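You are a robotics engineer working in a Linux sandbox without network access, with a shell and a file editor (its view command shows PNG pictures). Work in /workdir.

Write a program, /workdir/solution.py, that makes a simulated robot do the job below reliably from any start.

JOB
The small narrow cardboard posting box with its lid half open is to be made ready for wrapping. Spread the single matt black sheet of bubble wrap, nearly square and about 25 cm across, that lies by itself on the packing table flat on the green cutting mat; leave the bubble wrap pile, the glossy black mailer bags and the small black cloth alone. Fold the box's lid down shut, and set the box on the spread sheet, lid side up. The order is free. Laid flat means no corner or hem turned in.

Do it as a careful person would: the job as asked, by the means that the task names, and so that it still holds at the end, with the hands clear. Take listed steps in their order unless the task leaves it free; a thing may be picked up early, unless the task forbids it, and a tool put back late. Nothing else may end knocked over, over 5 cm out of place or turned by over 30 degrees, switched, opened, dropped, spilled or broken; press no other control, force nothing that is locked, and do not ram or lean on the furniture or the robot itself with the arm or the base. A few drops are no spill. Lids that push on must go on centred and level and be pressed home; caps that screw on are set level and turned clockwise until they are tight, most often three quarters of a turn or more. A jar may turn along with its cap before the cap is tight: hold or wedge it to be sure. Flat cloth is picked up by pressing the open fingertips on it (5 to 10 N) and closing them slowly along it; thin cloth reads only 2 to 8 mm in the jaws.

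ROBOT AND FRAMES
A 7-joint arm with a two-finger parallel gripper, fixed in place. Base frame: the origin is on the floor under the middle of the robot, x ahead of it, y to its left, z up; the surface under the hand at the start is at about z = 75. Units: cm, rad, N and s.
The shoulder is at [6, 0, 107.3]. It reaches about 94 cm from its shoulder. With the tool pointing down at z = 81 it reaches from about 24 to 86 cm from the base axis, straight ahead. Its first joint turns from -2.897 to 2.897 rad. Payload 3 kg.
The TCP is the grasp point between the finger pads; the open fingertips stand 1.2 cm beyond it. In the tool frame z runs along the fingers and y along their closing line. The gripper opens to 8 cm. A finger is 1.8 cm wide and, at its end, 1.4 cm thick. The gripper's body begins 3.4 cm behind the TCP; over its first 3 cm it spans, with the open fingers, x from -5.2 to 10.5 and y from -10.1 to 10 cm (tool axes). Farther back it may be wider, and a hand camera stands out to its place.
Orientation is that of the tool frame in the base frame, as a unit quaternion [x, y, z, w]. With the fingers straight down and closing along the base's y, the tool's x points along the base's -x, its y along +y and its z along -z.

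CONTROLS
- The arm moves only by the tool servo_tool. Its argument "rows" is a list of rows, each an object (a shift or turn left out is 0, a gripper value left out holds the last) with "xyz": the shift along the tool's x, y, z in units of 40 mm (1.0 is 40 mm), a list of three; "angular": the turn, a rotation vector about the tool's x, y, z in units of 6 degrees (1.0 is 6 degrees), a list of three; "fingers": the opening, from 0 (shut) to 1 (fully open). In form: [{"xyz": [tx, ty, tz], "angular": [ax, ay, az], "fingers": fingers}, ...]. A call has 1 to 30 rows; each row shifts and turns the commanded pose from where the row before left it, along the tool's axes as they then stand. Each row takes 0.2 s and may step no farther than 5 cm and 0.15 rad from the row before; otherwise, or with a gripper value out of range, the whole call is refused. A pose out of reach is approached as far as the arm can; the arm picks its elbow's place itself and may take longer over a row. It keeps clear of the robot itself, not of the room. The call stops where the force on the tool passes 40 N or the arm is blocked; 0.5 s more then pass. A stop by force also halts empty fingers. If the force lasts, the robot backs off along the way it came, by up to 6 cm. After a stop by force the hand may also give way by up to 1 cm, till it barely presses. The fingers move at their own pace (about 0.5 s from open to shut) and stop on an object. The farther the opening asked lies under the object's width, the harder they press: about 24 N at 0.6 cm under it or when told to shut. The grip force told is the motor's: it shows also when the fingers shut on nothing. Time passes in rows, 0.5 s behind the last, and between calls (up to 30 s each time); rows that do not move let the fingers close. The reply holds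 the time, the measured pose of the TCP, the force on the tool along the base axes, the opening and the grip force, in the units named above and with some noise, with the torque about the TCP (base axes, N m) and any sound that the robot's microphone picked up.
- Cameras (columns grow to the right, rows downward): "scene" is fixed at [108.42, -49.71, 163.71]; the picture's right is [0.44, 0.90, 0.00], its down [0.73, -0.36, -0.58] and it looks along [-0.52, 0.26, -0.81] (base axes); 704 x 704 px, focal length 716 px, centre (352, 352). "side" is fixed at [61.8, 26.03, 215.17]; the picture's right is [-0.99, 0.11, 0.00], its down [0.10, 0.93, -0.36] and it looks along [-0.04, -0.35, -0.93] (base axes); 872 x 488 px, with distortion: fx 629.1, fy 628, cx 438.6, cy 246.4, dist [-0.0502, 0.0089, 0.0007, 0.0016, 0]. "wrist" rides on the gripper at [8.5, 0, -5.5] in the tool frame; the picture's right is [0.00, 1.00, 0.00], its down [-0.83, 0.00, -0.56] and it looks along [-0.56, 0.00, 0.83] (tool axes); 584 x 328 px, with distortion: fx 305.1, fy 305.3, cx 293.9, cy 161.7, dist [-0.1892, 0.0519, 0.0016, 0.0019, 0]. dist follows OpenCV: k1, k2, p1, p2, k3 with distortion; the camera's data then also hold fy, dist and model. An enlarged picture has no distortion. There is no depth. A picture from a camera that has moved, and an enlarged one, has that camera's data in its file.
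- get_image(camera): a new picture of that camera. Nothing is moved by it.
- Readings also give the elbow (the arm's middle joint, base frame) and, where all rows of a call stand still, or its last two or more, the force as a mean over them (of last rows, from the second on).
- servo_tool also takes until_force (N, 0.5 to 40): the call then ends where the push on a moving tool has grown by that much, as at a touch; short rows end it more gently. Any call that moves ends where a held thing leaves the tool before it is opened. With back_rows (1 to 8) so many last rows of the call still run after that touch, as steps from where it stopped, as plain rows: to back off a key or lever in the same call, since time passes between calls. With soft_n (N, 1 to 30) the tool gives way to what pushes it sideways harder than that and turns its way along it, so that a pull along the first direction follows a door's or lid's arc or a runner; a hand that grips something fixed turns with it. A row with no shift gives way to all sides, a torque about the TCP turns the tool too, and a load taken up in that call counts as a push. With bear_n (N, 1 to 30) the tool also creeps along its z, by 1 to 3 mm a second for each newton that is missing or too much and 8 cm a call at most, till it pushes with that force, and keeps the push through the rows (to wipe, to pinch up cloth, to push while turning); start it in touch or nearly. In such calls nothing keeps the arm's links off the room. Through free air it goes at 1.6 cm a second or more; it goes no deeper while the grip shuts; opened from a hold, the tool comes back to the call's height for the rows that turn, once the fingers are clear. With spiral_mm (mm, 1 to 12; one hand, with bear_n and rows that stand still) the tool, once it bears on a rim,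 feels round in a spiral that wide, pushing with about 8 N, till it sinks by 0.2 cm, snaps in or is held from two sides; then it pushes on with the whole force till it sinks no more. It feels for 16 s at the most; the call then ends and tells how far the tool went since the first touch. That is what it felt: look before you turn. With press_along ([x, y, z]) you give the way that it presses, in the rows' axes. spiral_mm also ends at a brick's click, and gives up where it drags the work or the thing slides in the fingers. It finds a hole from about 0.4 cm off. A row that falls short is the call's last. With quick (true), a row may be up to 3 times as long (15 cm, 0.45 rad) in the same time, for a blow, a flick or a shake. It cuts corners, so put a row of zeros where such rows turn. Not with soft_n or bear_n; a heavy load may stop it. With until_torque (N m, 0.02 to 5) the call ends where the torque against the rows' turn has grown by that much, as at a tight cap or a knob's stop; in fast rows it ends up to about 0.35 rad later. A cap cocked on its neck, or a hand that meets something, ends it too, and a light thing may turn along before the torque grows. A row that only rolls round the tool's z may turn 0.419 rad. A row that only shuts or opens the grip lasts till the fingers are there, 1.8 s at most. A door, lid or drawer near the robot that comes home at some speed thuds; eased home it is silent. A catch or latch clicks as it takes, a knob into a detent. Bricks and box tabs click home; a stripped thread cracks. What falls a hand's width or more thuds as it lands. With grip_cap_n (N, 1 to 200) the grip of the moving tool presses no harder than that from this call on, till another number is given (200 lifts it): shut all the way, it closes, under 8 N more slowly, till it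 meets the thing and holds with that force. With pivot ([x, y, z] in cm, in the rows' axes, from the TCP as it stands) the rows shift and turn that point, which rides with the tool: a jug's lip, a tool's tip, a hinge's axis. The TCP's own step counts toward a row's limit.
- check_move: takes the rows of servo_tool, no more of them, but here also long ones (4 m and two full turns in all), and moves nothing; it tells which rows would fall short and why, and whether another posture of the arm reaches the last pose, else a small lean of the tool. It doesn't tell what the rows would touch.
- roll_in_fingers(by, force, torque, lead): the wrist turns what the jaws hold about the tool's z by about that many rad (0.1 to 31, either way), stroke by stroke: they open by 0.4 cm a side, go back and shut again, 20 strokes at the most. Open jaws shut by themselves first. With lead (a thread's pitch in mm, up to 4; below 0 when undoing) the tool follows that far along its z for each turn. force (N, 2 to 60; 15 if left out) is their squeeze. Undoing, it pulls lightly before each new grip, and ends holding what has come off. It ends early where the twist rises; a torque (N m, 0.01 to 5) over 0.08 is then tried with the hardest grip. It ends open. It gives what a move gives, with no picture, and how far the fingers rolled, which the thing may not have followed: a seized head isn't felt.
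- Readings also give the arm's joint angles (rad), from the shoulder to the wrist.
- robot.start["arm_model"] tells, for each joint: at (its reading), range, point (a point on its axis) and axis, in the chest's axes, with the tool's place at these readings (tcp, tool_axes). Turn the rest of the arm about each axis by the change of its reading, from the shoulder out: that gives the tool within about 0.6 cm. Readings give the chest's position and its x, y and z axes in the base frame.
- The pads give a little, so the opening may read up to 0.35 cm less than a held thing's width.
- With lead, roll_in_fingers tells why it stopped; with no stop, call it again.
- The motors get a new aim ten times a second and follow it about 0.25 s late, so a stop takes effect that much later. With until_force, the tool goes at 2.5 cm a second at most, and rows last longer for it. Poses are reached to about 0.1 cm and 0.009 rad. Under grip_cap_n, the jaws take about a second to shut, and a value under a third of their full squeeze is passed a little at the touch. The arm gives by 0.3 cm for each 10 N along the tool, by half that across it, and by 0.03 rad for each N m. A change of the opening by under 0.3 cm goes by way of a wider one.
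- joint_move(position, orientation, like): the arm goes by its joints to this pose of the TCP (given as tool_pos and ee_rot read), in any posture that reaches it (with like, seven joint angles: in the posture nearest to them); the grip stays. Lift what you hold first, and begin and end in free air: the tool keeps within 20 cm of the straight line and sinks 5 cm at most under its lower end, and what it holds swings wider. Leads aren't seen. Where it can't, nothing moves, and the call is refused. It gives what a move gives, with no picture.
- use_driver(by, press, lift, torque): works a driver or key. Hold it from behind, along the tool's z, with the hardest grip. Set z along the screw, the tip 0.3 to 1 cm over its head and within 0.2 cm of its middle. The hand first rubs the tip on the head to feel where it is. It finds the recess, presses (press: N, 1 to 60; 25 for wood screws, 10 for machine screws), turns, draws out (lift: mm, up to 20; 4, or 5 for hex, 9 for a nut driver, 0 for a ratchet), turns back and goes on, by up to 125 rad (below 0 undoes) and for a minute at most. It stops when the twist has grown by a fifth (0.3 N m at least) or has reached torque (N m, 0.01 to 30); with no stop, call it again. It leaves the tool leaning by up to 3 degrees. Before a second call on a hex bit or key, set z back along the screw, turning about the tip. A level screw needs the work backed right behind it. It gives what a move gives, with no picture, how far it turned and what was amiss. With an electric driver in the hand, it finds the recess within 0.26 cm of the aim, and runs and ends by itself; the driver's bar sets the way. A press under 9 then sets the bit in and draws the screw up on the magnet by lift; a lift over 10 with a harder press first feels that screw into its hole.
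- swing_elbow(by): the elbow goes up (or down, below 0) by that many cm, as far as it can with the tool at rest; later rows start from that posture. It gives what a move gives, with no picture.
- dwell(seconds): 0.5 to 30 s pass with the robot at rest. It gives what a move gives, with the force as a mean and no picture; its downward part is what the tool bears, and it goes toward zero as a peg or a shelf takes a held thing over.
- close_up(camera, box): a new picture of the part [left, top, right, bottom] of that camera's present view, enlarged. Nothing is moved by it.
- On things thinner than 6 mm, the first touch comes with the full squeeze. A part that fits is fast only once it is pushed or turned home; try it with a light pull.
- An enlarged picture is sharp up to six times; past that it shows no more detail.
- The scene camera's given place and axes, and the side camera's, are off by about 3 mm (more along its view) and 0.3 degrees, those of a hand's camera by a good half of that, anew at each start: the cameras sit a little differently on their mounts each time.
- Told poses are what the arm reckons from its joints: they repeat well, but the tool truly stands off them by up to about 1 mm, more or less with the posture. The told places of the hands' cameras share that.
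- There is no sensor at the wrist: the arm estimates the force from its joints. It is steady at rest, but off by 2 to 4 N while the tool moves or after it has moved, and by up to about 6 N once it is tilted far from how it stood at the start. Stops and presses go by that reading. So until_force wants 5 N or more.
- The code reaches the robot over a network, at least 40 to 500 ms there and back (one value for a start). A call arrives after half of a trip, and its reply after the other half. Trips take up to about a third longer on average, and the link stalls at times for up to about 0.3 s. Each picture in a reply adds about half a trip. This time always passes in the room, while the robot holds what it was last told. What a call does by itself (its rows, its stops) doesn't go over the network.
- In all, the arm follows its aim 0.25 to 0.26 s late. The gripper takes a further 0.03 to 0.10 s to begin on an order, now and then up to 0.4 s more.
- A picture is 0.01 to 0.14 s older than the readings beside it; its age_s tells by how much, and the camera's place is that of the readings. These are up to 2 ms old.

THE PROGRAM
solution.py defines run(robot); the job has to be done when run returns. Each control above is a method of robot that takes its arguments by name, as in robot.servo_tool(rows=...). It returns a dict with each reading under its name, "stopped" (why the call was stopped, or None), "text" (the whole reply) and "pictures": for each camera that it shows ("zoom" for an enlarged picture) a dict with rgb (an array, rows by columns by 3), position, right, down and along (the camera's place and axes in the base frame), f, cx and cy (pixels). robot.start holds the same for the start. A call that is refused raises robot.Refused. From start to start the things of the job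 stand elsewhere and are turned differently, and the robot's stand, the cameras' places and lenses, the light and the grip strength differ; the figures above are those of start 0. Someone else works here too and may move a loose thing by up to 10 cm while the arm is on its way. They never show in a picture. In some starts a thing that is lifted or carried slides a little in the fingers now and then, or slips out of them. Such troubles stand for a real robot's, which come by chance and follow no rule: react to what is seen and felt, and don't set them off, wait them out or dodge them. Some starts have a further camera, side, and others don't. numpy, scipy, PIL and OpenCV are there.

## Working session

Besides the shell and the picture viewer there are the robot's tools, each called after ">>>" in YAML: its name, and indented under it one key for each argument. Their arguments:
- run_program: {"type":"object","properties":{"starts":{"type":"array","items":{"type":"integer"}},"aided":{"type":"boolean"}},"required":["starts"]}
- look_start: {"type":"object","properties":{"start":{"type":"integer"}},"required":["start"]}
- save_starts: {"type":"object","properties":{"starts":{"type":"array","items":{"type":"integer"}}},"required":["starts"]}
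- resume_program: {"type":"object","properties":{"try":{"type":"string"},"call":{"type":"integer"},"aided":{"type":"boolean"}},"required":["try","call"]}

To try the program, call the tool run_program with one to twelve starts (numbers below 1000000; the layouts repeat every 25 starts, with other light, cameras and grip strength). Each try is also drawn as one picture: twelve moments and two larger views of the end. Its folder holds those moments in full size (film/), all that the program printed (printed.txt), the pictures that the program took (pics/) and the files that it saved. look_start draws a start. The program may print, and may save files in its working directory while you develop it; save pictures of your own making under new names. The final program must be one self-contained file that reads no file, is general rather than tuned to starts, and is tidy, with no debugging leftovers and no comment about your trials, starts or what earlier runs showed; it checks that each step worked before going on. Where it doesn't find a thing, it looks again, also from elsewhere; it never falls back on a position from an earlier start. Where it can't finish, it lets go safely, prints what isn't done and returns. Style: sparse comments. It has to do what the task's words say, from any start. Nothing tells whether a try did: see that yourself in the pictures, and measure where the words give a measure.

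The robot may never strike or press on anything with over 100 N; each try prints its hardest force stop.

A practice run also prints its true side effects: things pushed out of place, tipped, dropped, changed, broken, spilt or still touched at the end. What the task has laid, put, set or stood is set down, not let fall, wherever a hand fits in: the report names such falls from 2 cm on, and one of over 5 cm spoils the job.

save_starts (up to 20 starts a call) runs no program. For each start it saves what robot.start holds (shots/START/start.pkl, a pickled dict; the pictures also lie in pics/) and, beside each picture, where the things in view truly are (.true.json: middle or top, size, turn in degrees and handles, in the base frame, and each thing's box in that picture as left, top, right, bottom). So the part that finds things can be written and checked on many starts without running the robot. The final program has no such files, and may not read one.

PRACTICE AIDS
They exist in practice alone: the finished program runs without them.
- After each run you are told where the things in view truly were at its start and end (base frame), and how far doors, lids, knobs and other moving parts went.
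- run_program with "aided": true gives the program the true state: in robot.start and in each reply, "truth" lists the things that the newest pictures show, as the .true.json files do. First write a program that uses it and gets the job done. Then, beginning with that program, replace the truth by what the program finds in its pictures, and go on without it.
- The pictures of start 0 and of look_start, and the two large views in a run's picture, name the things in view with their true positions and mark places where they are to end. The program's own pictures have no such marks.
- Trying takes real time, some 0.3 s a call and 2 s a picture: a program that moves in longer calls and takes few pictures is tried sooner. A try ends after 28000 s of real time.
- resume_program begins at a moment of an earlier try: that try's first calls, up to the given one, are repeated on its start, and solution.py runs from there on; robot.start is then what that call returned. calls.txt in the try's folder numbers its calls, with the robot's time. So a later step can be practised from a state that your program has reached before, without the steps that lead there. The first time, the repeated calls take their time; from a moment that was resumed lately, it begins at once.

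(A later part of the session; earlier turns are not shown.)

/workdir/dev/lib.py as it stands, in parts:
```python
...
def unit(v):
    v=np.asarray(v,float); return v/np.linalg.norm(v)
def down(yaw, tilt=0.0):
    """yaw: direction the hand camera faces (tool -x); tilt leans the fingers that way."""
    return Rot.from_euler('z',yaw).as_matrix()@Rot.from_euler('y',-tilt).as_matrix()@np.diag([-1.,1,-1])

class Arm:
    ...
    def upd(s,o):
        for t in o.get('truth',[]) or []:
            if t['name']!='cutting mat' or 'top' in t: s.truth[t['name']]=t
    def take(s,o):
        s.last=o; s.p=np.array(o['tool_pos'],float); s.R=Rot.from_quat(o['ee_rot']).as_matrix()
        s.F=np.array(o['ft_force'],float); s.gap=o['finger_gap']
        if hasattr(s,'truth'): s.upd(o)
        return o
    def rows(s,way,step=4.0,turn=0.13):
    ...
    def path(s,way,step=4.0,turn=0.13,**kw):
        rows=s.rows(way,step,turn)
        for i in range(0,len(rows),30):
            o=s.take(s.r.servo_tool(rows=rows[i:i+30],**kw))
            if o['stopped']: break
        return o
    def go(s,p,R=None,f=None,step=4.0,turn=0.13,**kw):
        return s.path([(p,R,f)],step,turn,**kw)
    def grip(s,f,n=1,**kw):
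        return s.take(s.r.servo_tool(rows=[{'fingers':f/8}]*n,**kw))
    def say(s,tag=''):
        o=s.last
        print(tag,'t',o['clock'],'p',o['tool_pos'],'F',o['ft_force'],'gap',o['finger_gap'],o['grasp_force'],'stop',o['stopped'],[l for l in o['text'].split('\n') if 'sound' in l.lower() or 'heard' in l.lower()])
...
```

```bash
cd /workdir; cat > dev/trace.py <<'E'
import pickle,sys
import numpy as np
def parts(truth,full):
    l=full['posting box lid']; c=np.array(l['centre']); out={}
    for t in truth or []:
        if 'now' in t and np.linalg.norm(np.array(t['centre'])-c)<11: out.setdefault(t['name'].replace('box ','').replace('posting ',''),t['now'])
    return out
if __name__=='__main__':
  for d in sys.argv[1:]:
    st,log=pickle.load(open(d+'/log.pkl','rb')); print(d)
    for tag,pic,tr,full,m in log:
        p=parts(tr,full); s=full['bubble wrap sheet']
        print('  %-13s'%tag,m['clock'],{k:v for k,v in p.items() if v!=90.0},full['posting box lid']['pivot'],s['centre'],s['top_z'])
E
python3 dev/trace.py runs/011_start18 runs/011_start6 runs/011_start21; for s in 6 18 21; do grep -v lid= runs/011_start$s/trace.txt | cut -c1-110; done
```

```text
runs/011_start18
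  survey0       1.4 {'lid': 45.6} [66.5, -3.5, 78.7] [41.0, 11.0, 75.2] 75.2
  survey1       3.8 {'lid': 45.6} [66.5, -3.5, 78.7] [41.0, 11.0, 75.2] 75.2
  survey_scene  3.8 {'lid': 45.6} [66.5, -3.5, 78.7] [41.0, 11.0, 75.2] 75.2
  open_front    5.9 {'lid': 45.6} [66.5, -3.5, 78.7] [41.0, 11.0, 75.2] 75.2
  open_top      7.2 {'lid': 45.6} [66.5, -3.5, 78.7] [41.0, 11.0, 75.2] 75.2
  prepinch      8.9 {'lid': 45.6} [66.5, -3.5, 78.7] [41.0, 11.0, 75.2] 75.2
  folded_front  18.4 {'lid': 45.6, 'tuck flap': 101.3, 'back wall': 89.7} [66.5, -3.9, 78.7] [41.0, 11.0, 75.2] 75.2
  folded_top    19.8 {'lid': 45.6, 'tuck flap': 101.3, 'back wall': 89.7} [66.5, -3.9, 78.7] [41.0, 11.0, 75.2] 75.2
  shut_top      28.2 {'lid': 81.2, 'tuck flap': 62.3, 'back wall': 89.1, 'front wall': 61.4} [66.5, -4.0, 78.7] [41.0, 11.0, 75.2] 75.2
  sheet_high    30.7 {'lid': 81.2, 'back wall': 89.1, 'tuck flap': 62.3} [66.5, -4.0, 78.7] [41.0, 11.0, 75.2] 75.2
  sheet_low     32.5 {'lid': 81.2, 'back wall': 89.1, 'tuck flap': 62.3, 'front wall': 61.4} [66.5, -4.0, 78.7] [41.0, 11.0, 75.2] 75.2
  sheet_held    43.9 {'lid': 81.2, 'back wall': 89.1, 'tuck flap': 62.3, 'front wall': 61.4} [66.5, -4.0, 78.7] [41.7, 10.8, 87.9] 94.2
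  sheet_over    49.4 {'lid': 81.2, 'tuck flap': 62.3, 'front wall': 61.4, 'back wall': 89.1} [66.5, -4.0, 78.7] [76.7, -21.8, 87.9] 94.3
  laid          61.0 {'lid': 81.2, 'tuck flap': 62.4, 'front wall': 61.4, 'back wall': 89.0} [66.3, -3.5, 78.7] [76.6, -22.1, 75.7] 78.5
  laid_scene    61.0 {'lid': 81.2, 'tuck flap': 62.4, 'front wall': 61.4, 'back wall': 89.0} [66.3, -3.5, 78.7] [76.6, -22.1, 75.7] 78.5
  grasp_top     62.9 {'lid': 81.2, 'tuck flap': 62.4, 'back wall': 89.0, 'front wall': 61.4} [66.3, -3.5, 78.7] [76.6, -22.1, 75.7] 78.5
  pregrasp      64.3 {'lid': 81.2, 'tuck flap': 62.4, 'back wall': 89.0, 'front wall': 61.4} [66.3, -3.5, 78.7] [76.6, -22.1, 75.7] 78.5
  box_over      74.1 {'back wall': 89.7, 'tuck flap': 105.0, 'front wall': 15.2} [76.6, -19.8, 81.2] [76.8, -22.8, 75.7] 77.9
  set_top       80.9 {'tuck flap': 105.0, 'back wall': 89.6, 'front wall': 15.2} [76.6, -20.1, 79.5] [76.7, -22.8, 75.5] 76.4
  end           89.1 {'tuck flap': 105.0, 'front wall': 15.1} [76.6, -20.1, 79.4] [76.8, -22.8, 75.5] 76.3
runs/011_start6
  survey0       2.6 {'lid': 45.6} [63.0, -2.2, 78.7] [41.0, 11.0, 75.2] 75.2
  survey1       5.8 {'lid': 45.6} [63.0, -2.2, 78.7] [41.0, 11.0, 75.2] 75.2
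  survey_scene  5.8 {'lid': 45.6} [63.0, -2.2, 78.7] [41.0, 11.0, 75.2] 75.2
  open_front    9.4 {'lid': 45.6} [63.0, -2.2, 78.7] [41.0, 11.0, 75.2] 75.2
  open_top      11.4 {'lid': 45.6} [63.0, -2.2, 78.7] [41.0, 11.0, 75.2] 75.2
  prepinch      13.7 {'lid': 45.6} [63.0, -2.2, 78.7] [41.0, 11.0, 75.2] 75.2
  folded_front  24.8 {'lid': 46.9, 'tuck flap': 105.0, 'back wall': 89.4} [62.5, -2.0, 78.7] [41.0, 11.0, 75.2] 75.2
  folded_top    26.7 {'lid': 46.9, 'tuck flap': 105.0, 'back wall': 89.4} [62.5, -2.0, 78.7] [41.0, 11.0, 75.2] 75.2
  shut_top      36.3 {'tuck flap': 105.0} [62.4, -2.0, 78.7] [41.0, 11.0, 75.2] 75.2
  sheet_high    39.5 {'tuck flap': 105.0} [62.4, -2.0, 78.7] [41.0, 11.0, 75.2] 75.2
  sheet_low     41.8 {'tuck flap': 105.0} [62.4, -2.0, 78.7] [41.0, 11.0, 75.2] 75.2
  sheet_held    59.0 {'tuck flap': 105.0} [62.4, -2.0, 78.7] [41.0, 10.9, 87.8] 92.0
  sheet_over    65.2 {} [62.4, -2.0, 78.7] [76.3, -21.6, 87.9] 92.2
  laid          77.8 {} [62.4, -2.0, 78.7] [76.2, -22.1, 75.5] 76.7
  laid_scene    77.8 {'tuck flap': 105.0} [62.4, -2.0, 78.7] [76.2, -22.1, 75.5] 76.7
  grasp_top     81.4 {'tuck flap': 105.0} [62.4, -2.0, 78.7] [76.2, -22.1, 75.5] 76.7
  pregrasp      83.5 {'tuck flap': 105.0} [62.4, -2.0, 78.7] [76.2, -22.1, 75.5] 76.7
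  box_over      94.9 {'tuck flap': 105.0} [76.2, -24.7, 81.1] [76.2, -22.1, 75.5] 76.7
  set_top       103.0 {'tuck flap': 104.9} [76.2, -24.6, 79.4] [76.2, -22.1, 75.4] 75.6
  end           113.5 {'tuck flap': 104.9} [76.2, -24.6, 79.4] [76.3, -22.1, 75.4] 75.6
runs/011_start21
  survey0       1.4 {'lid': 45.6} [69.8, -6.2, 78.7] [41.0, 6.0, 75.2] 75.2
  survey1       4.0 {'lid': 45.6} [69.8, -6.2, 78.7] [41.0, 6.0, 75.2] 75.2
  survey_scene  4.0 {'lid': 45.6} [69.8, -6.2, 78.7] [41.0, 6.0, 75.2] 75.2
  open_front    7.5 {'lid': 45.6} [69.8, -6.2, 78.7] [41.0, 6.0, 75.2] 75.2
  open_top      9.1 {'lid': 45.6} [69.8, -6.2, 78.7] [41.0, 6.0, 75.2] 75.2
  prepinch      11.1 {'lid': 45.6} [69.8, -6.2, 78.7] [41.0, 6.0, 75.2] 75.2
  folded_front  21.1 {'lid': 49.9, 'tuck flap': 105.0, 'back wall': 86.4} [69.4, -6.2, 78.7] [41.0, 6.0, 75.2] 75.2
  folded_top    22.8 {'lid': 49.9, 'tuck flap': 105.0, 'back wall': 86.4} [69.4, -6.2, 78.7] [41.0, 6.0, 75.2] 75.2
  shut_top      31.3 {'tuck flap': 105.0} [69.3, -6.1, 78.7] [41.0, 6.0, 75.2] 75.2
  sheet_high    34.7 {'tuck flap': 105.0} [69.3, -6.1, 78.7] [41.0, 6.0, 75.2] 75.2
  sheet_low     36.7 {'tuck flap': 105.0} [69.3, -6.1, 78.7] [41.0, 6.0, 75.2] 75.2
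  sheet_held    52.5 {'tuck flap': 105.0} [69.3, -6.1, 78.7] [41.2, 5.9, 88.4] 93.8
  sheet_over    58.3 {} [69.3, -6.1, 78.7] [76.1, -26.8, 88.6] 93.9
  laid          69.2 {'tuck flap': 105.0} [69.3, -6.1, 78.7] [76.2, -26.3, 75.7] 77.7
  laid_scene    69.2 {'tuck flap': 105.0} [69.3, -6.1, 78.7] [76.2, -26.3, 75.7] 77.7
  grasp_top     72.8 {'tuck flap': 105.0} [69.3, -6.1, 78.7] [76.2, -26.3, 75.7] 77.7
  pregrasp      74.3 {'tuck flap': 105.0} [69.3, -6.1, 78.7] [76.2, -26.3, 75.7] 77.7
  box_over      85.0 {'tuck flap': 105.0} [76.2, -29.0, 81.2] [76.2, -26.3, 75.7] 77.6
  set_top       91.9 {'tuck flap': 105.0} [76.1, -28.9, 79.4] [76.1, -26.2, 75.5] 76.1
  end           100.8 {'tuck flap': 104.9} [76.1, -28.8, 79.4] [76.2, -26.2, 75.5] 76.1
in [60.58565468 -1.15425724 79.55622848] [60.55, -1.16, 79.55] 8.0 0.1 None
pinch [60.52, -1.17, 79.57] 6.5 0.2 None
pressed [59.81, -0.66, 80.06] 0.0 32.2 stopped in row 5: the force on the tool changed by as much as was asked
pinched [41.04, 11.04, 76.6] 0.4 41.8 None
lifted [40.86, 10.92, 91.84] 0.4 42.1 None
carried [76.1, -21.64, 92.01] 0.4 42.2 None
down [76.14, -21.77, 76.9] 0.4 42.2 stopped in row 5: the force on the tool changed by as much as was asked; t
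gripped [59.86, -0.61, 77.09] 6.08 9.1 None
lifted [59.73, -0.71, 79.44] 6.08 9.0 None
carried [76.27, -21.75, 79.5] 6.08 9.0 None
down [76.28, -21.88, 77.65] 6.1 8.5 None
pressed [76.27, -21.64, 80.67] 0.0 32.3 stopped in row 4: the force on the tool changed by as much as was aske
in [66.25058078 -6.11774022 79.55622848] [66.26, -6.12, 79.52] 8.0 0.1 None
pinch [66.25, -6.14, 79.49] 6.71 0.1 None
pressed [66.4, -6.86, 80.66] 0.0 18.1 stopped in row 5: the force on the tool changed by as much as was asked;
pinched [41.02, 11.03, 76.68] 0.94 23.4 None
lifted [40.99, 10.97, 91.71] 0.9 22.6 None
carried [76.03, -21.7, 91.71] 0.9 23.1 None
down [76.05, -21.77, 76.93] 0.9 23.1 stopped in row 5: the force on the tool changed by as much as was asked; 
gripped [66.18, -6.46, 76.96] 5.46 6.9 None
lifted [66.16, -6.4, 79.49] 5.46 7.5 None
carried [76.66, -22.46, 79.43] 5.46 6.8 None
down [76.75, -22.55, 77.49] 5.46 7.1 None
pressed [76.65, -23.14, 80.56] 0.0 17.7 stopped in row 4: the force on the tool changed by as much as was aske
in [67.18225978 -5.95058078 79.55622848] [67.18, -5.93, 79.54] 8.01 0.2 None
pinch [67.17, -5.93, 79.52] 6.5 0.0 None
pressed [66.45, -5.89, 80.0] 0.0 19.4 stopped in row 5: the force on the tool changed by as much as was asked;
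pinched [40.93, 5.98, 76.63] 0.62 7.4 None
lifted [41.03, 5.94, 91.74] 0.62 7.4 None
carried [75.92, -26.79, 92.07] 0.62 7.4 None
down [76.08, -26.71, 76.82] 0.62 8.1 stopped in row 5: the force on the tool changed by as much as was asked; 
gripped [66.34, -5.89, 76.97] 6.08 7.5 None
lifted [66.43, -5.86, 79.48] 6.08 7.8 None
carried [76.24, -26.04, 79.49] 6.08 8.2 None
down [76.16, -26.0, 77.59] 6.08 7.5 None
pressed [76.14, -25.96, 80.58] 0.0 19.9 stopped in row 4: the force on the tool changed by as much as was aske
```

```bash
cd /workdir; head -24 runs/011_start18/calls.txt | tr '\n' ';'; cat >> dev/lib.py <<'E'
    def parts(s):
        o=s.r.get_image(camera='wrist'); s.upd(o)
        o2=s.r.close_up(camera='scene',box=s.zbox); s.upd(o2)
        l=s.truth['posting box lid']; c=np.array(l['centre']); out={}
        for t in o['truth']+o2['truth']:
            if 'now' in t and np.linalg.norm(np.array(t['centre'])-c)<11 and t['name'] not in('corner tab',): out.setdefault(t['name'].replace('box ','').replace('posting ',''),t['now'])
        return {k:v for k,v in out.items() if v!=90.0},l['pivot']
    def setz(s,P,half):
        c=s.r.get_image(camera='scene')['pictures']['scene']
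        d=np.asarray(P,float)-c['position']; z=d@c['along']
        u=c['cx']+c['f']*(d@c['right'])/z; v=c['cy']+c['f']*(d@c['down'])/z; h=c['f']*half/z
        s.zbox=[int(max(0,u-h)),int(max(0,v-h)),int(min(704,u+h)),int(min(704,v+h))]
    def box(a):
        z=np.array([0,0,1.])
        l=a.truth['posting box lid']; ax=np.array(l['axis']); pv=np.array(l['pivot']); d=np.array(l['centre'])-pv
        v=unit(np.cross(ax,z)); v=v if v@d>0 else -v
        c=np.array(l['centre']); c=c+v*((pv-c)@v+2.9); c[2]=75
        y=np.arctan2(v[1],v[0])
        return c,v,np.cross(v,z),(y+np.pi)%np.pi-np.pi/2
E
cat > dev/e8.py <<'E'
def run(robot):
    a=Arm(robot); z=np.array([0,0,1.])
    a.pic('wrist')
    c,v,u,gy=a.box(); R0=down(gy); a.setz(c+z*3,11)
    arc=[(c+v*(-4.2+4.3*np.sin(th))+z*(5.02+4.3*np.cos(th)),R0) for th in np.radians([45,52,57,61,64,67,70,75,80,85])]
    a.go(arc[0][0]+z*2,R0,f=0,grip_cap_n=200)
    for w in arc:
        a.path([w],until_force=8); print(a.last['tool_pos'],*a.parts())
E
cat dev/lib.py dev/e8.py > solution.py
```

```text
1 1.4 s servo_tool;2 1.5 s get_image;3 3.8 s servo_tool;4 3.9 s get_image;5 4.0 s get_image;6 5.9 s servo_tool;7 6.0 s get_image;8 7.2 s servo_tool;9 7.3 s get_image;10 8.9 s servo_tool;11 9.0 s get_image;12 9.9 s servo_tool;13 11.5 s servo_tool;14 14.0 s servo_tool;15 15.4 s servo_tool;16 16.6 s servo_tool;17 18.4 s servo_tool;18 18.5 s get_image;19 19.8 s servo_tool;20 19.9 s get_image;21 21.4 s servo_tool;22 24.2 s servo_tool;23 25.8 s servo_tool;24 26.9 s servo_tool;
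```

>>> resume_program:
  try: "011_start18"
  call: 20
  aided: true

```text
start 18: the program ran to its end; ended at 34 s after 33 calls; force stops 0; side effects: post box lid is still touched; post box lid does not stay where it was left; picture: runs/012_start18/film.png
truly, at the start (base frame, cm): bubble wrap sheet middle [41.0, 11.0, 75.2], its own corners [[53.7, 22.0, 75.2], [28.7, 22.5, 75.2], [28.3, 0.0, 75.2], [53.3, -0.5, 75.2]], 100% lying open; cutting mat top [77.0, -22.0, 75.2], turned -180.0 degrees; posting box lid middle [66.3, -5.5, 80.7], turned to 45.6 degrees (shut 90.0, open 0.0); posting box middle [66.3, -6.4, 75.1], turned -94.0 degrees; lid ear middle [58.4, -5.9, 79.4], turned to 90.0 degrees (shut 0.0, open 90.0); corner tab middle [58.2, -4.4, 76.9], turned to 90.0 degrees (shut 0.0, open 90.0); box near end wall middle [57.9, -5.8, 76.6], turned to 90.0 degrees (shut 0.0, open 90.0); corner tab middle [58.0, -7.2, 76.9], turned to 90.0 degrees (shut 0.0, open 90.0); tuck flap middle [66.1, -8.4, 81.7], turned to 90.0 degrees (shut 0.0, open 105.0); box back wall middle [66.5, -3.5, 76.9], turned to 90.0 degrees (shut 0.0, open 90.0); box front wall middle [66.0, -9.4, 76.8], turned to 90.0 degrees (shut 0.0, open 90.0); clear plastic bag middle [48.5, -21.3, 75.8], its own corners [[50.9, -10.3, 75.9], [42.0, -12.3, 76.2], [46.2, -32.7, 75.3], [55.2, -30.9, 75.9]], 100% lying open; clear plastic bag middle [48.7, -21.5, 75.5], its own corners [[49.2, -10.4, 75.4], [40.8, -13.8, 76.4], [48.2, -33.2, 75.3], [56.8, -30.0, 75.9]], 100% lying open; clear plastic bag middle [51.3, -21.1, 75.3], its own corners [[54.8, -10.5, 75.5], [45.7, -11.4, 75.1], [47.8, -32.3, 75.1], [57.0, -31.4, 75.5]], 100% lying open; clear plastic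 bag middle [48.2, -25.0, 76.1], its own corners [[47.5, -13.9, 76.1], [39.5, -18.2, 76.5], [49.1, -36.7, 76.1], [57.2, -32.5, 76.2]], 100% lying open; black mailer pile middle [35.5, -21.0, 75.8], turned 173.0 degrees
truly, at the end (base frame, cm): bubble wrap sheet middle [41.0, 11.0, 75.2], its own corners [[53.7, 22.0, 75.2], [28.7, 22.5, 75.2], [28.3, 0.0, 75.2], [53.3, -0.5, 75.2]], 100% lying open; cutting mat top [77.0, -22.0, 75.2], turned -180.0 degrees; posting box lid middle [66.2, -6.8, 79.2], turned to 80.6 degrees (shut 90.0, open 0.0); posting box middle [66.2, -7.0, 75.1], turned -94.0 degrees; tuck flap middle [66.0, -10.4, 78.6], turned to 62.3 degrees (shut 0.0, open 105.0); box back wall middle [66.5, -4.0, 76.9], turned to 89.6 degrees (shut 0.0, open 90.0); box front wall middle [66.0, -10.8, 76.6], turned to 61.0 degrees (shut 0.0, open 90.0); lid ear middle [58.3, -6.3, 77.5], turned to 90.0 degrees (shut 0.0, open 90.0); corner tab middle [57.9, -8.8, 77.4], turned to 90.0 degrees (shut 0.0, open 90.0); box far end wall middle [74.6, -7.6, 76.6], turned to 90.0 degrees (shut 0.0, open 90.0); box near end wall middle [57.9, -6.4, 76.6], turned to 90.0 degrees (shut 0.0, open 90.0); cutting mat middle [73.5, -25.9, 75.1], turned -180.0 degrees; clear plastic bag middle [51.3, -21.1, 75.3], its own corners [[54.8, -10.5, 75.5], [45.7, -11.4, 75.1], [47.8, -32.3, 75.1], [57.0, -31.4, 75.5]], 100% lying open; clear plastic bag middle [48.5, -21.3, 75.8], its own corners [[50.9, -10.3, 75.9], [42.0, -12.3, 76.2], [46.2, -32.7, 75.3], [55.2, -30.9, 75.9]], 100% lying open; clear plastic bag middle [48.7, -21.5, 75.5], its own corners [[49.2, -10.4, 75.4], [40.8, -13.8, 76.4], [48.2, -33.2, 75.3], [56.8, -30.0, 75.9]], 100% lying open; clear plastic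 bag middle [48.2, -25.0, 76.1], its own corners [[47.5, -13.9, 76.1], [39.5, -18.2, 76.5], [49.1, -36.7, 76.1], [57.2, -32.5, 76.2]], 100% lying open
truly, parts that move: posting box lid turns from 90 (shut) to 0 (open) degrees: 45.6 at the start, 45.6 to 80.7 on the way, 80.6 at the end; lid ear turns from 0 (shut) to 90 (open) degrees: 90 at the start, 90 to 90 on the way, 90 at the end; corner tab turns from 0 (shut) to 90 (open) degrees: 90 at the start, 90 to 90 on the way, 90 at the end; box near end wall turns from 0 (shut) to 90 (open) degrees: 90 at the start, 90 to 90 on the way, 90 at the end; corner tab turns from 0 (shut) to 90 (open) degrees: 90 at the start, 90 to 90 on the way, 90 at the end; tuck flap turns from 0 (shut) to 105 (open) degrees: 90 at the start, 62 to 101.3 on the way, 62.3 at the end; box back wall turns from 0 (shut) to 90 (open) degrees: 90 at the start, 88.8 to 90 on the way, 89.6 at the end; box front wall turns from 0 (shut) to 90 (open) degrees: 90 at the start, 61 to 90 on the way, 61 at the end
[66.3, -5.64, 83.08] {'lid': 46.0, 'tuck flap': 101.3, 'back wall': 89.9} [66.5, -3.9, 78.7]
[66.31, -5.99, 82.71] {'lid': 52.3, 'tuck flap': 101.3} [66.5, -3.9, 78.7]
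[66.3, -6.21, 82.26] {'lid': 58.1, 'tuck flap': 101.3} [66.4, -3.9, 78.7]
[66.26, -6.27, 82.16] {'lid': 60.3, 'tuck flap': 101.3} [66.5, -4.0, 78.7]
[66.25, -6.53, 81.91] {'lid': 64.0, 'tuck flap': 101.3} [66.4, -4.0, 78.7]
[66.23, -6.53, 81.73] {'lid': 66.1, 'tuck flap': 99.4, 'back wall': 89.9, 'front wall': 88.7} [66.5, -4.0, 78.7]
[66.26, -6.65, 81.43] {'lid': 70.8, 'tuck flap': 78.3, 'back wall': 89.7, 'front wall': 74.4} [66.5, -4.0, 78.7]
[66.26, -6.76, 81.17] {'lid': 73.9, 'tuck flap': 68.3, 'back wall': 89.8, 'front wall': 68.1} [66.5, -4.0, 78.7]
[66.28, -6.74, 80.77] {'lid': 80.7, 'tuck flap': 62.0, 'back wall': 88.8, 'front wall': 62.3} [66.5, -3.9, 78.7]
[66.22, -6.85, 80.66] {'lid': 80.7, 'tuck flap': 62.3, 'back wall': 89.6, 'front wall': 61.0} [66.5, -4.0, 78.7]
```

```bash
cd /workdir
cat > dev/e9.py <<'E'
def run(robot):
    a=Arm(robot); z=np.array([0,0,1.])
    a.pic('wrist')
    c,v,u,gy=a.box(); R0=down(gy); a.setz(c+z*3,11)
    for g in [6.9,6.55,6.2,5.85,5.5]:
        a.take(robot.servo_tool(rows=[{'fingers':g/8}]*3,grip_cap_n=10)); print(g,a.gap,a.last['grasp_force'],*a.parts(),a.truth['posting box']['tilt'])
    a.grip(8,3); print(*a.parts())
    a.go(a.p-a.R[:,2]*8); print(*a.parts())
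E
cat dev/lib.py dev/e9.py > solution.py
```

```text
(no output)
```

>>> resume_program:
  try: "011_start18"
  call: 13
  aided: true

```text
start 18: the program ran to its end; ended at 24 s after 23 calls; force stops 0; side effects: none; picture: runs/013_start18/film.png
truly, at the start (base frame, cm): bubble wrap sheet middle [41.0, 11.0, 75.2], its own corners [[53.7, 22.0, 75.2], [28.7, 22.5, 75.2], [28.3, 0.0, 75.2], [53.3, -0.5, 75.2]], 100% lying open; cutting mat top [77.0, -22.0, 75.2], turned -180.0 degrees; posting box lid middle [66.3, -5.5, 80.7], turned to 45.6 degrees (shut 90.0, open 0.0); posting box middle [66.3, -6.4, 75.1], turned -94.0 degrees; lid ear middle [58.4, -5.9, 79.4], turned to 90.0 degrees (shut 0.0, open 90.0); corner tab middle [58.2, -4.4, 76.9], turned to 90.0 degrees (shut 0.0, open 90.0); box near end wall middle [57.9, -5.8, 76.6], turned to 90.0 degrees (shut 0.0, open 90.0); corner tab middle [58.0, -7.2, 76.9], turned to 90.0 degrees (shut 0.0, open 90.0); tuck flap middle [66.1, -8.4, 81.7], turned to 90.0 degrees (shut 0.0, open 105.0); box back wall middle [66.5, -3.5, 76.9], turned to 90.0 degrees (shut 0.0, open 90.0); box front wall middle [66.0, -9.4, 76.8], turned to 90.0 degrees (shut 0.0, open 90.0); clear plastic bag middle [48.5, -21.3, 75.8], its own corners [[50.9, -10.3, 75.9], [42.0, -12.3, 76.2], [46.2, -32.7, 75.3], [55.2, -30.9, 75.9]], 100% lying open; clear plastic bag middle [48.7, -21.5, 75.5], its own corners [[49.2, -10.4, 75.4], [40.8, -13.8, 76.4], [48.2, -33.2, 75.3], [56.8, -30.0, 75.9]], 100% lying open; clear plastic bag middle [51.3, -21.1, 75.3], its own corners [[54.8, -10.5, 75.5], [45.7, -11.4, 75.1], [47.8, -32.3, 75.1], [57.0, -31.4, 75.5]], 100% lying open; clear plastic bag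 middle [48.2, -25.0, 76.1], its own corners [[47.5, -13.9, 76.1], [39.5, -18.2, 76.5], [49.1, -36.7, 76.1], [57.2, -32.5, 76.2]], 100% lying open; black mailer pile middle [35.5, -21.0, 75.8], turned 173.0 degrees
truly, at the end (base frame, cm): bubble wrap sheet middle [41.0, 11.0, 75.2], its own corners [[53.7, 22.0, 75.2], [28.7, 22.5, 75.2], [28.3, 0.0, 75.2], [53.3, -0.5, 75.2]], 100% lying open; cutting mat top [77.0, -22.0, 75.2], turned -180.0 degrees; posting box lid middle [66.2, -6.4, 79.7], turned to 87.9 degrees (shut 90.0, open 0.0); posting box middle [66.1, -8.4, 75.2], turned -95.0 degrees; tuck flap middle [66.0, -9.2, 79.7], turned to 105.0 degrees (shut 0.0, open 105.0); box back wall middle [66.4, -4.7, 76.8], turned to 66.2 degrees (shut 0.0, open 90.0); lid ear middle [58.3, -6.4, 78.1], turned to 90.0 degrees (shut 0.0, open 90.0); box front wall middle [65.8, -11.3, 77.0], turned to 90.0 degrees (shut 0.0, open 90.0); box near end wall middle [57.7, -7.7, 76.7], turned to 90.0 degrees (shut 0.0, open 90.0); box far end wall middle [74.4, -9.1, 76.7], turned to 90.0 degrees (shut 0.0, open 90.0); clear plastic bag middle [51.3, -21.1, 75.3], its own corners [[54.8, -10.5, 75.5], [45.7, -11.4, 75.1], [47.8, -32.3, 75.1], [57.0, -31.4, 75.5]], 100% lying open; cutting mat middle [73.5, -25.9, 75.1], turned -180.0 degrees; clear plastic bag middle [48.5, -21.3, 75.8], its own corners [[50.9, -10.3, 75.9], [42.0, -12.3, 76.2], [46.2, -32.7, 75.3], [55.2, -30.9, 75.9]], 100% lying open; clear plastic bag middle [48.7, -21.5, 75.5], its own corners [[49.2, -10.4, 75.4], [40.8, -13.8, 76.4], [48.2, -33.2, 75.3], [56.8, -30.0, 75.9]], 100% lying open; clear plastic bag middle [48.2, -25.0, 76.1], its own corners [[47.5, -13.9, 76.1], [39.5, -18.2, 76.5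], [49.1, -36.7, 76.1], [57.2, -32.5, 76.2]], 100% lying open; grey rectangular glasses middle [73.1, -36.8, 76.8], turned -180.0 degrees
truly, parts that move: posting box lid turns from 90 (shut) to 0 (open) degrees: 45.6 at the start, 45.6 to 87.9 on the way, 87.9 at the end; lid ear turns from 0 (shut) to 90 (open) degrees: 90 at the start, 90 to 90 on the way, 90 at the end; corner tab turns from 0 (shut) to 90 (open) degrees: 90 at the start, 90 to 90 on the way, 90 at the end; box near end wall turns from 0 (shut) to 90 (open) degrees: 90 at the start, 90 to 90 on the way, 90 at the end; corner tab turns from 0 (shut) to 90 (open) degrees: 90 at the start, 90 to 90 on the way, 90 at the end; tuck flap turns from 0 (shut) to 105 (open) degrees: 90 at the start, 90 to 105 on the way, 105 at the end; box back wall turns from 0 (shut) to 90 (open) degrees: 90 at the start, 66.2 to 90 on the way, 66.2 at the end; box front wall turns from 0 (shut) to 90 (open) degrees: 90 at the start, 90 to 90 on the way, 90 at the end
6.9 6.94 0.1 {'lid': 45.7, 'tuck flap': 96.2, 'back wall': 89.4} [66.5, -3.7, 78.7] 0
6.55 6.55 0.1 {'lid': 45.7, 'tuck flap': 104.1, 'back wall': 89.0} [66.5, -3.9, 78.7] 0
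6.2 6.16 0.1 {'lid': 65.2, 'tuck flap': 105.0, 'back wall': 79.1} [66.5, -3.7, 78.6] 2
5.85 5.89 0.1 {'lid': 74.6, 'tuck flap': 105.0, 'back wall': 74.0} [66.5, -3.6, 78.6] 5
5.5 5.66 3.7 {'lid': 85.4, 'tuck flap': 105.0, 'back wall': 66.6} [66.5, -3.5, 78.6] 8
{'lid': 87.9, 'tuck flap': 105.0, 'back wall': 66.2} [66.5, -4.0, 78.4]
{'lid': 87.9, 'tuck flap': 105.0, 'back wall': 66.2} [66.5, -4.0, 78.4]
```

```bash
cd /workdir; cat > dev/e10.py <<'E'
def run(robot):
    a=Arm(robot); z=np.array([0,0,1.])
    a.pic('wrist')
    c,v,u,gy=a.box(); R0=down(gy); a.setz(c+z*3,11)
    a.go(a.p+z*6,R0)
    a.go(c+v*0.85+z*9,R0,f=8)
    a.go(c+v*0.85+z*3,R0,step=0.5); print(*a.parts())
    a.take(robot.servo_tool(rows=[{'fingers':g/8} for g in [7.6,7.2,6.8,6.4,6.0,5.8,5.8,5.8]],grip_cap_n=10)); print(a.gap,*a.parts())
    a.grip(8,3)
    a.go(a.p+z*6,R0); print(*a.parts())
    c,v,u,gy=a.box(); R0=down(gy)
    a.go(c+z*8,R0,f=0); a.go(c+z*4.6,R0,step=0.25,until_force=6); a.say()
    a.go(a.p+z*6,R0); print(*a.parts())
E
cat dev/lib.py dev/e10.py > solution.py
```

```text
(no output)
```

>>> resume_program:
  try: "011_start18"
  call: 23
  aided: true

```text
start 18: the program ran to its end; ended at 44 s after 19 calls; force stops 0; side effects: none; picture: runs/014_start18/film.png
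truly, at the start (base frame, cm): bubble wrap sheet middle [41.0, 11.0, 75.2], its own corners [[53.7, 22.0, 75.2], [28.7, 22.5, 75.2], [28.3, 0.0, 75.2], [53.3, -0.5, 75.2]], 100% lying open; cutting mat top [77.0, -22.0, 75.2], turned -180.0 degrees; posting box lid middle [66.3, -5.5, 80.7], turned to 45.6 degrees (shut 90.0, open 0.0); posting box middle [66.3, -6.4, 75.1], turned -94.0 degrees; lid ear middle [58.4, -5.9, 79.4], turned to 90.0 degrees (shut 0.0, open 90.0); corner tab middle [58.2, -4.4, 76.9], turned to 90.0 degrees (shut 0.0, open 90.0); box near end wall middle [57.9, -5.8, 76.6], turned to 90.0 degrees (shut 0.0, open 90.0); corner tab middle [58.0, -7.2, 76.9], turned to 90.0 degrees (shut 0.0, open 90.0); tuck flap middle [66.1, -8.4, 81.7], turned to 90.0 degrees (shut 0.0, open 105.0); box back wall middle [66.5, -3.5, 76.9], turned to 90.0 degrees (shut 0.0, open 90.0); box front wall middle [66.0, -9.4, 76.8], turned to 90.0 degrees (shut 0.0, open 90.0); clear plastic bag middle [48.5, -21.3, 75.8], its own corners [[50.9, -10.3, 75.9], [42.0, -12.3, 76.2], [46.2, -32.7, 75.3], [55.2, -30.9, 75.9]], 100% lying open; clear plastic bag middle [48.7, -21.5, 75.5], its own corners [[49.2, -10.4, 75.4], [40.8, -13.8, 76.4], [48.2, -33.2, 75.3], [56.8, -30.0, 75.9]], 100% lying open; clear plastic bag middle [51.3, -21.1, 75.3], its own corners [[54.8, -10.5, 75.5], [45.7, -11.4, 75.1], [47.8, -32.3, 75.1], [57.0, -31.4, 75.5]], 100% lying open; clear plastic bag middle [48.2, -25.0, 76.1], its own corners [[47.5, -13.9, 76.1], [39.5, -18.2, 76.5], [49.1, -36.7, 76.1], [57.2, -32.5, 76.2]], 100% lying open; black mailer pile middle [35.5, -21.0, 75.8], turned 173.0 degrees
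truly, at the end (base frame, cm): bubble wrap sheet middle [41.0, 11.0, 75.2], its own corners [[53.7, 22.0, 75.2], [28.7, 22.5, 75.2], [28.3, 0.0, 75.2], [53.3, -0.5, 75.2]], 100% lying open; cutting mat top [77.0, -22.0, 75.2], turned 180.0 degrees; posting box lid middle [66.5, -7.6, 78.7], turned to 90.0 degrees (shut 90.0, open 0.0); posting box middle [66.5, -7.7, 75.1], turned -91.0 degrees; tuck flap middle [66.4, -10.1, 77.4], turned to 104.1 degrees (shut 0.0, open 105.0); box back wall middle [66.5, -4.8, 76.9], turned to 90.0 degrees (shut 0.0, open 90.0); box front wall middle [66.4, -10.7, 76.8], turned to 90.0 degrees (shut 0.0, open 90.0); lid ear middle [58.5, -7.3, 77.0], turned to 90.0 degrees (shut 0.0, open 90.0); box far end wall middle [74.9, -7.8, 76.6], turned to 90.0 degrees (shut 0.0, open 90.0); box near end wall middle [58.1, -7.6, 76.6], turned to 90.0 degrees (shut 0.0, open 90.0); cutting mat middle [73.5, -25.9, 75.1], turned 180.0 degrees; clear plastic bag middle [51.3, -21.1, 75.3], its own corners [[54.8, -10.5, 75.5], [45.7, -11.4, 75.1], [47.8, -32.3, 75.1], [57.0, -31.4, 75.5]], 100% lying open; clear plastic bag middle [48.5, -21.3, 75.8], its own corners [[50.9, -10.3, 75.9], [42.0, -12.3, 76.3], [46.2, -32.7, 75.3], [55.2, -30.9, 75.9]], 100% lying open; clear plastic bag middle [48.7, -21.5, 75.5], its own corners [[49.3, -10.4, 75.4], [40.8, -13.7, 76.4], [48.2, -33.2, 75.3], [56.8, -30.0, 75.9]], 100% lying open; clear plastic bag middle [48.2, -25.0, 76.1], its own corners [[47.6, -13.9, 76.1], [39.5, -18.2, 76.5], [49.1, -36.7, 76.1], [57.2, -32.5, 76.2]], 100% lying open; grey rectangular glasses middle [73.1, -36.8, 76.8], turned -180.0 degrees
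truly, parts that move: posting box lid turns from 90 (shut) to 0 (open) degrees: 45.6 at the start, 45.6 to 90 on the way, 90 at the end; lid ear turns from 0 (shut) to 90 (open) degrees: 90 at the start, 90 to 90 on the way, 90 at the end; corner tab turns from 0 (shut) to 90 (open) degrees: 90 at the start, 90 to 90 on the way, 90 at the end; box near end wall turns from 0 (shut) to 90 (open) degrees: 90 at the start, 90 to 90 on the way, 90 at the end; corner tab turns from 0 (shut) to 90 (open) degrees: 90 at the start, 90 to 90 on the way, 90 at the end; tuck flap turns from 0 (shut) to 105 (open) degrees: 90 at the start, 62.3 to 104.1 on the way, 104.1 at the end; box back wall turns from 0 (shut) to 90 (open) degrees: 90 at the start, 89.1 to 90 on the way, 90 at the end; box front wall turns from 0 (shut) to 90 (open) degrees: 90 at the start, 61.4 to 90 on the way, 90 at the end
{'lid': 81.2, 'tuck flap': 62.3, 'front wall': 61.4, 'back wall': 89.1} [66.6, -4.0, 78.7]
6.2 {'lid': 70.3, 'tuck flap': 104.1} [66.5, -4.8, 78.7]
{'lid': 70.3, 'tuck flap': 104.1} [66.5, -4.8, 78.7]
 t 42.4 p [66.49, -7.64, 79.96] F [-2.3, -0.2, 4.6] gap 0.0 0.0 stop None ['heard: thud']
{'tuck flap': 104.1} [66.5, -4.8, 78.7]
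```

```bash
cd /workdir
cat > dev/sheetm.py <<'E'
import pickle,sys,cv2,numpy as np
tags=sys.argv[1].split(','); rows=[]
for d in sys.argv[2:]:
    st,log=pickle.load(open(d+'/log.pkl','rb')); L={t[0]:t[1] for t in log}
    rows.append(np.hstack([cv2.resize(L[t]['rgb'],(438,246),interpolation=cv2.INTER_AREA) for t in tags]))
cv2.imwrite('pics/m.png',np.vstack(rows)[...,::-1])
E
python3 dev/sheetm.py survey0,survey1,sheet_low,laid runs/011_start*; cp pics/m.png pics/m2.png; python3 dev/sheetm.py open_front,open_top,folded_front,shut_top runs/011_start*
```

```text
(no output)
```

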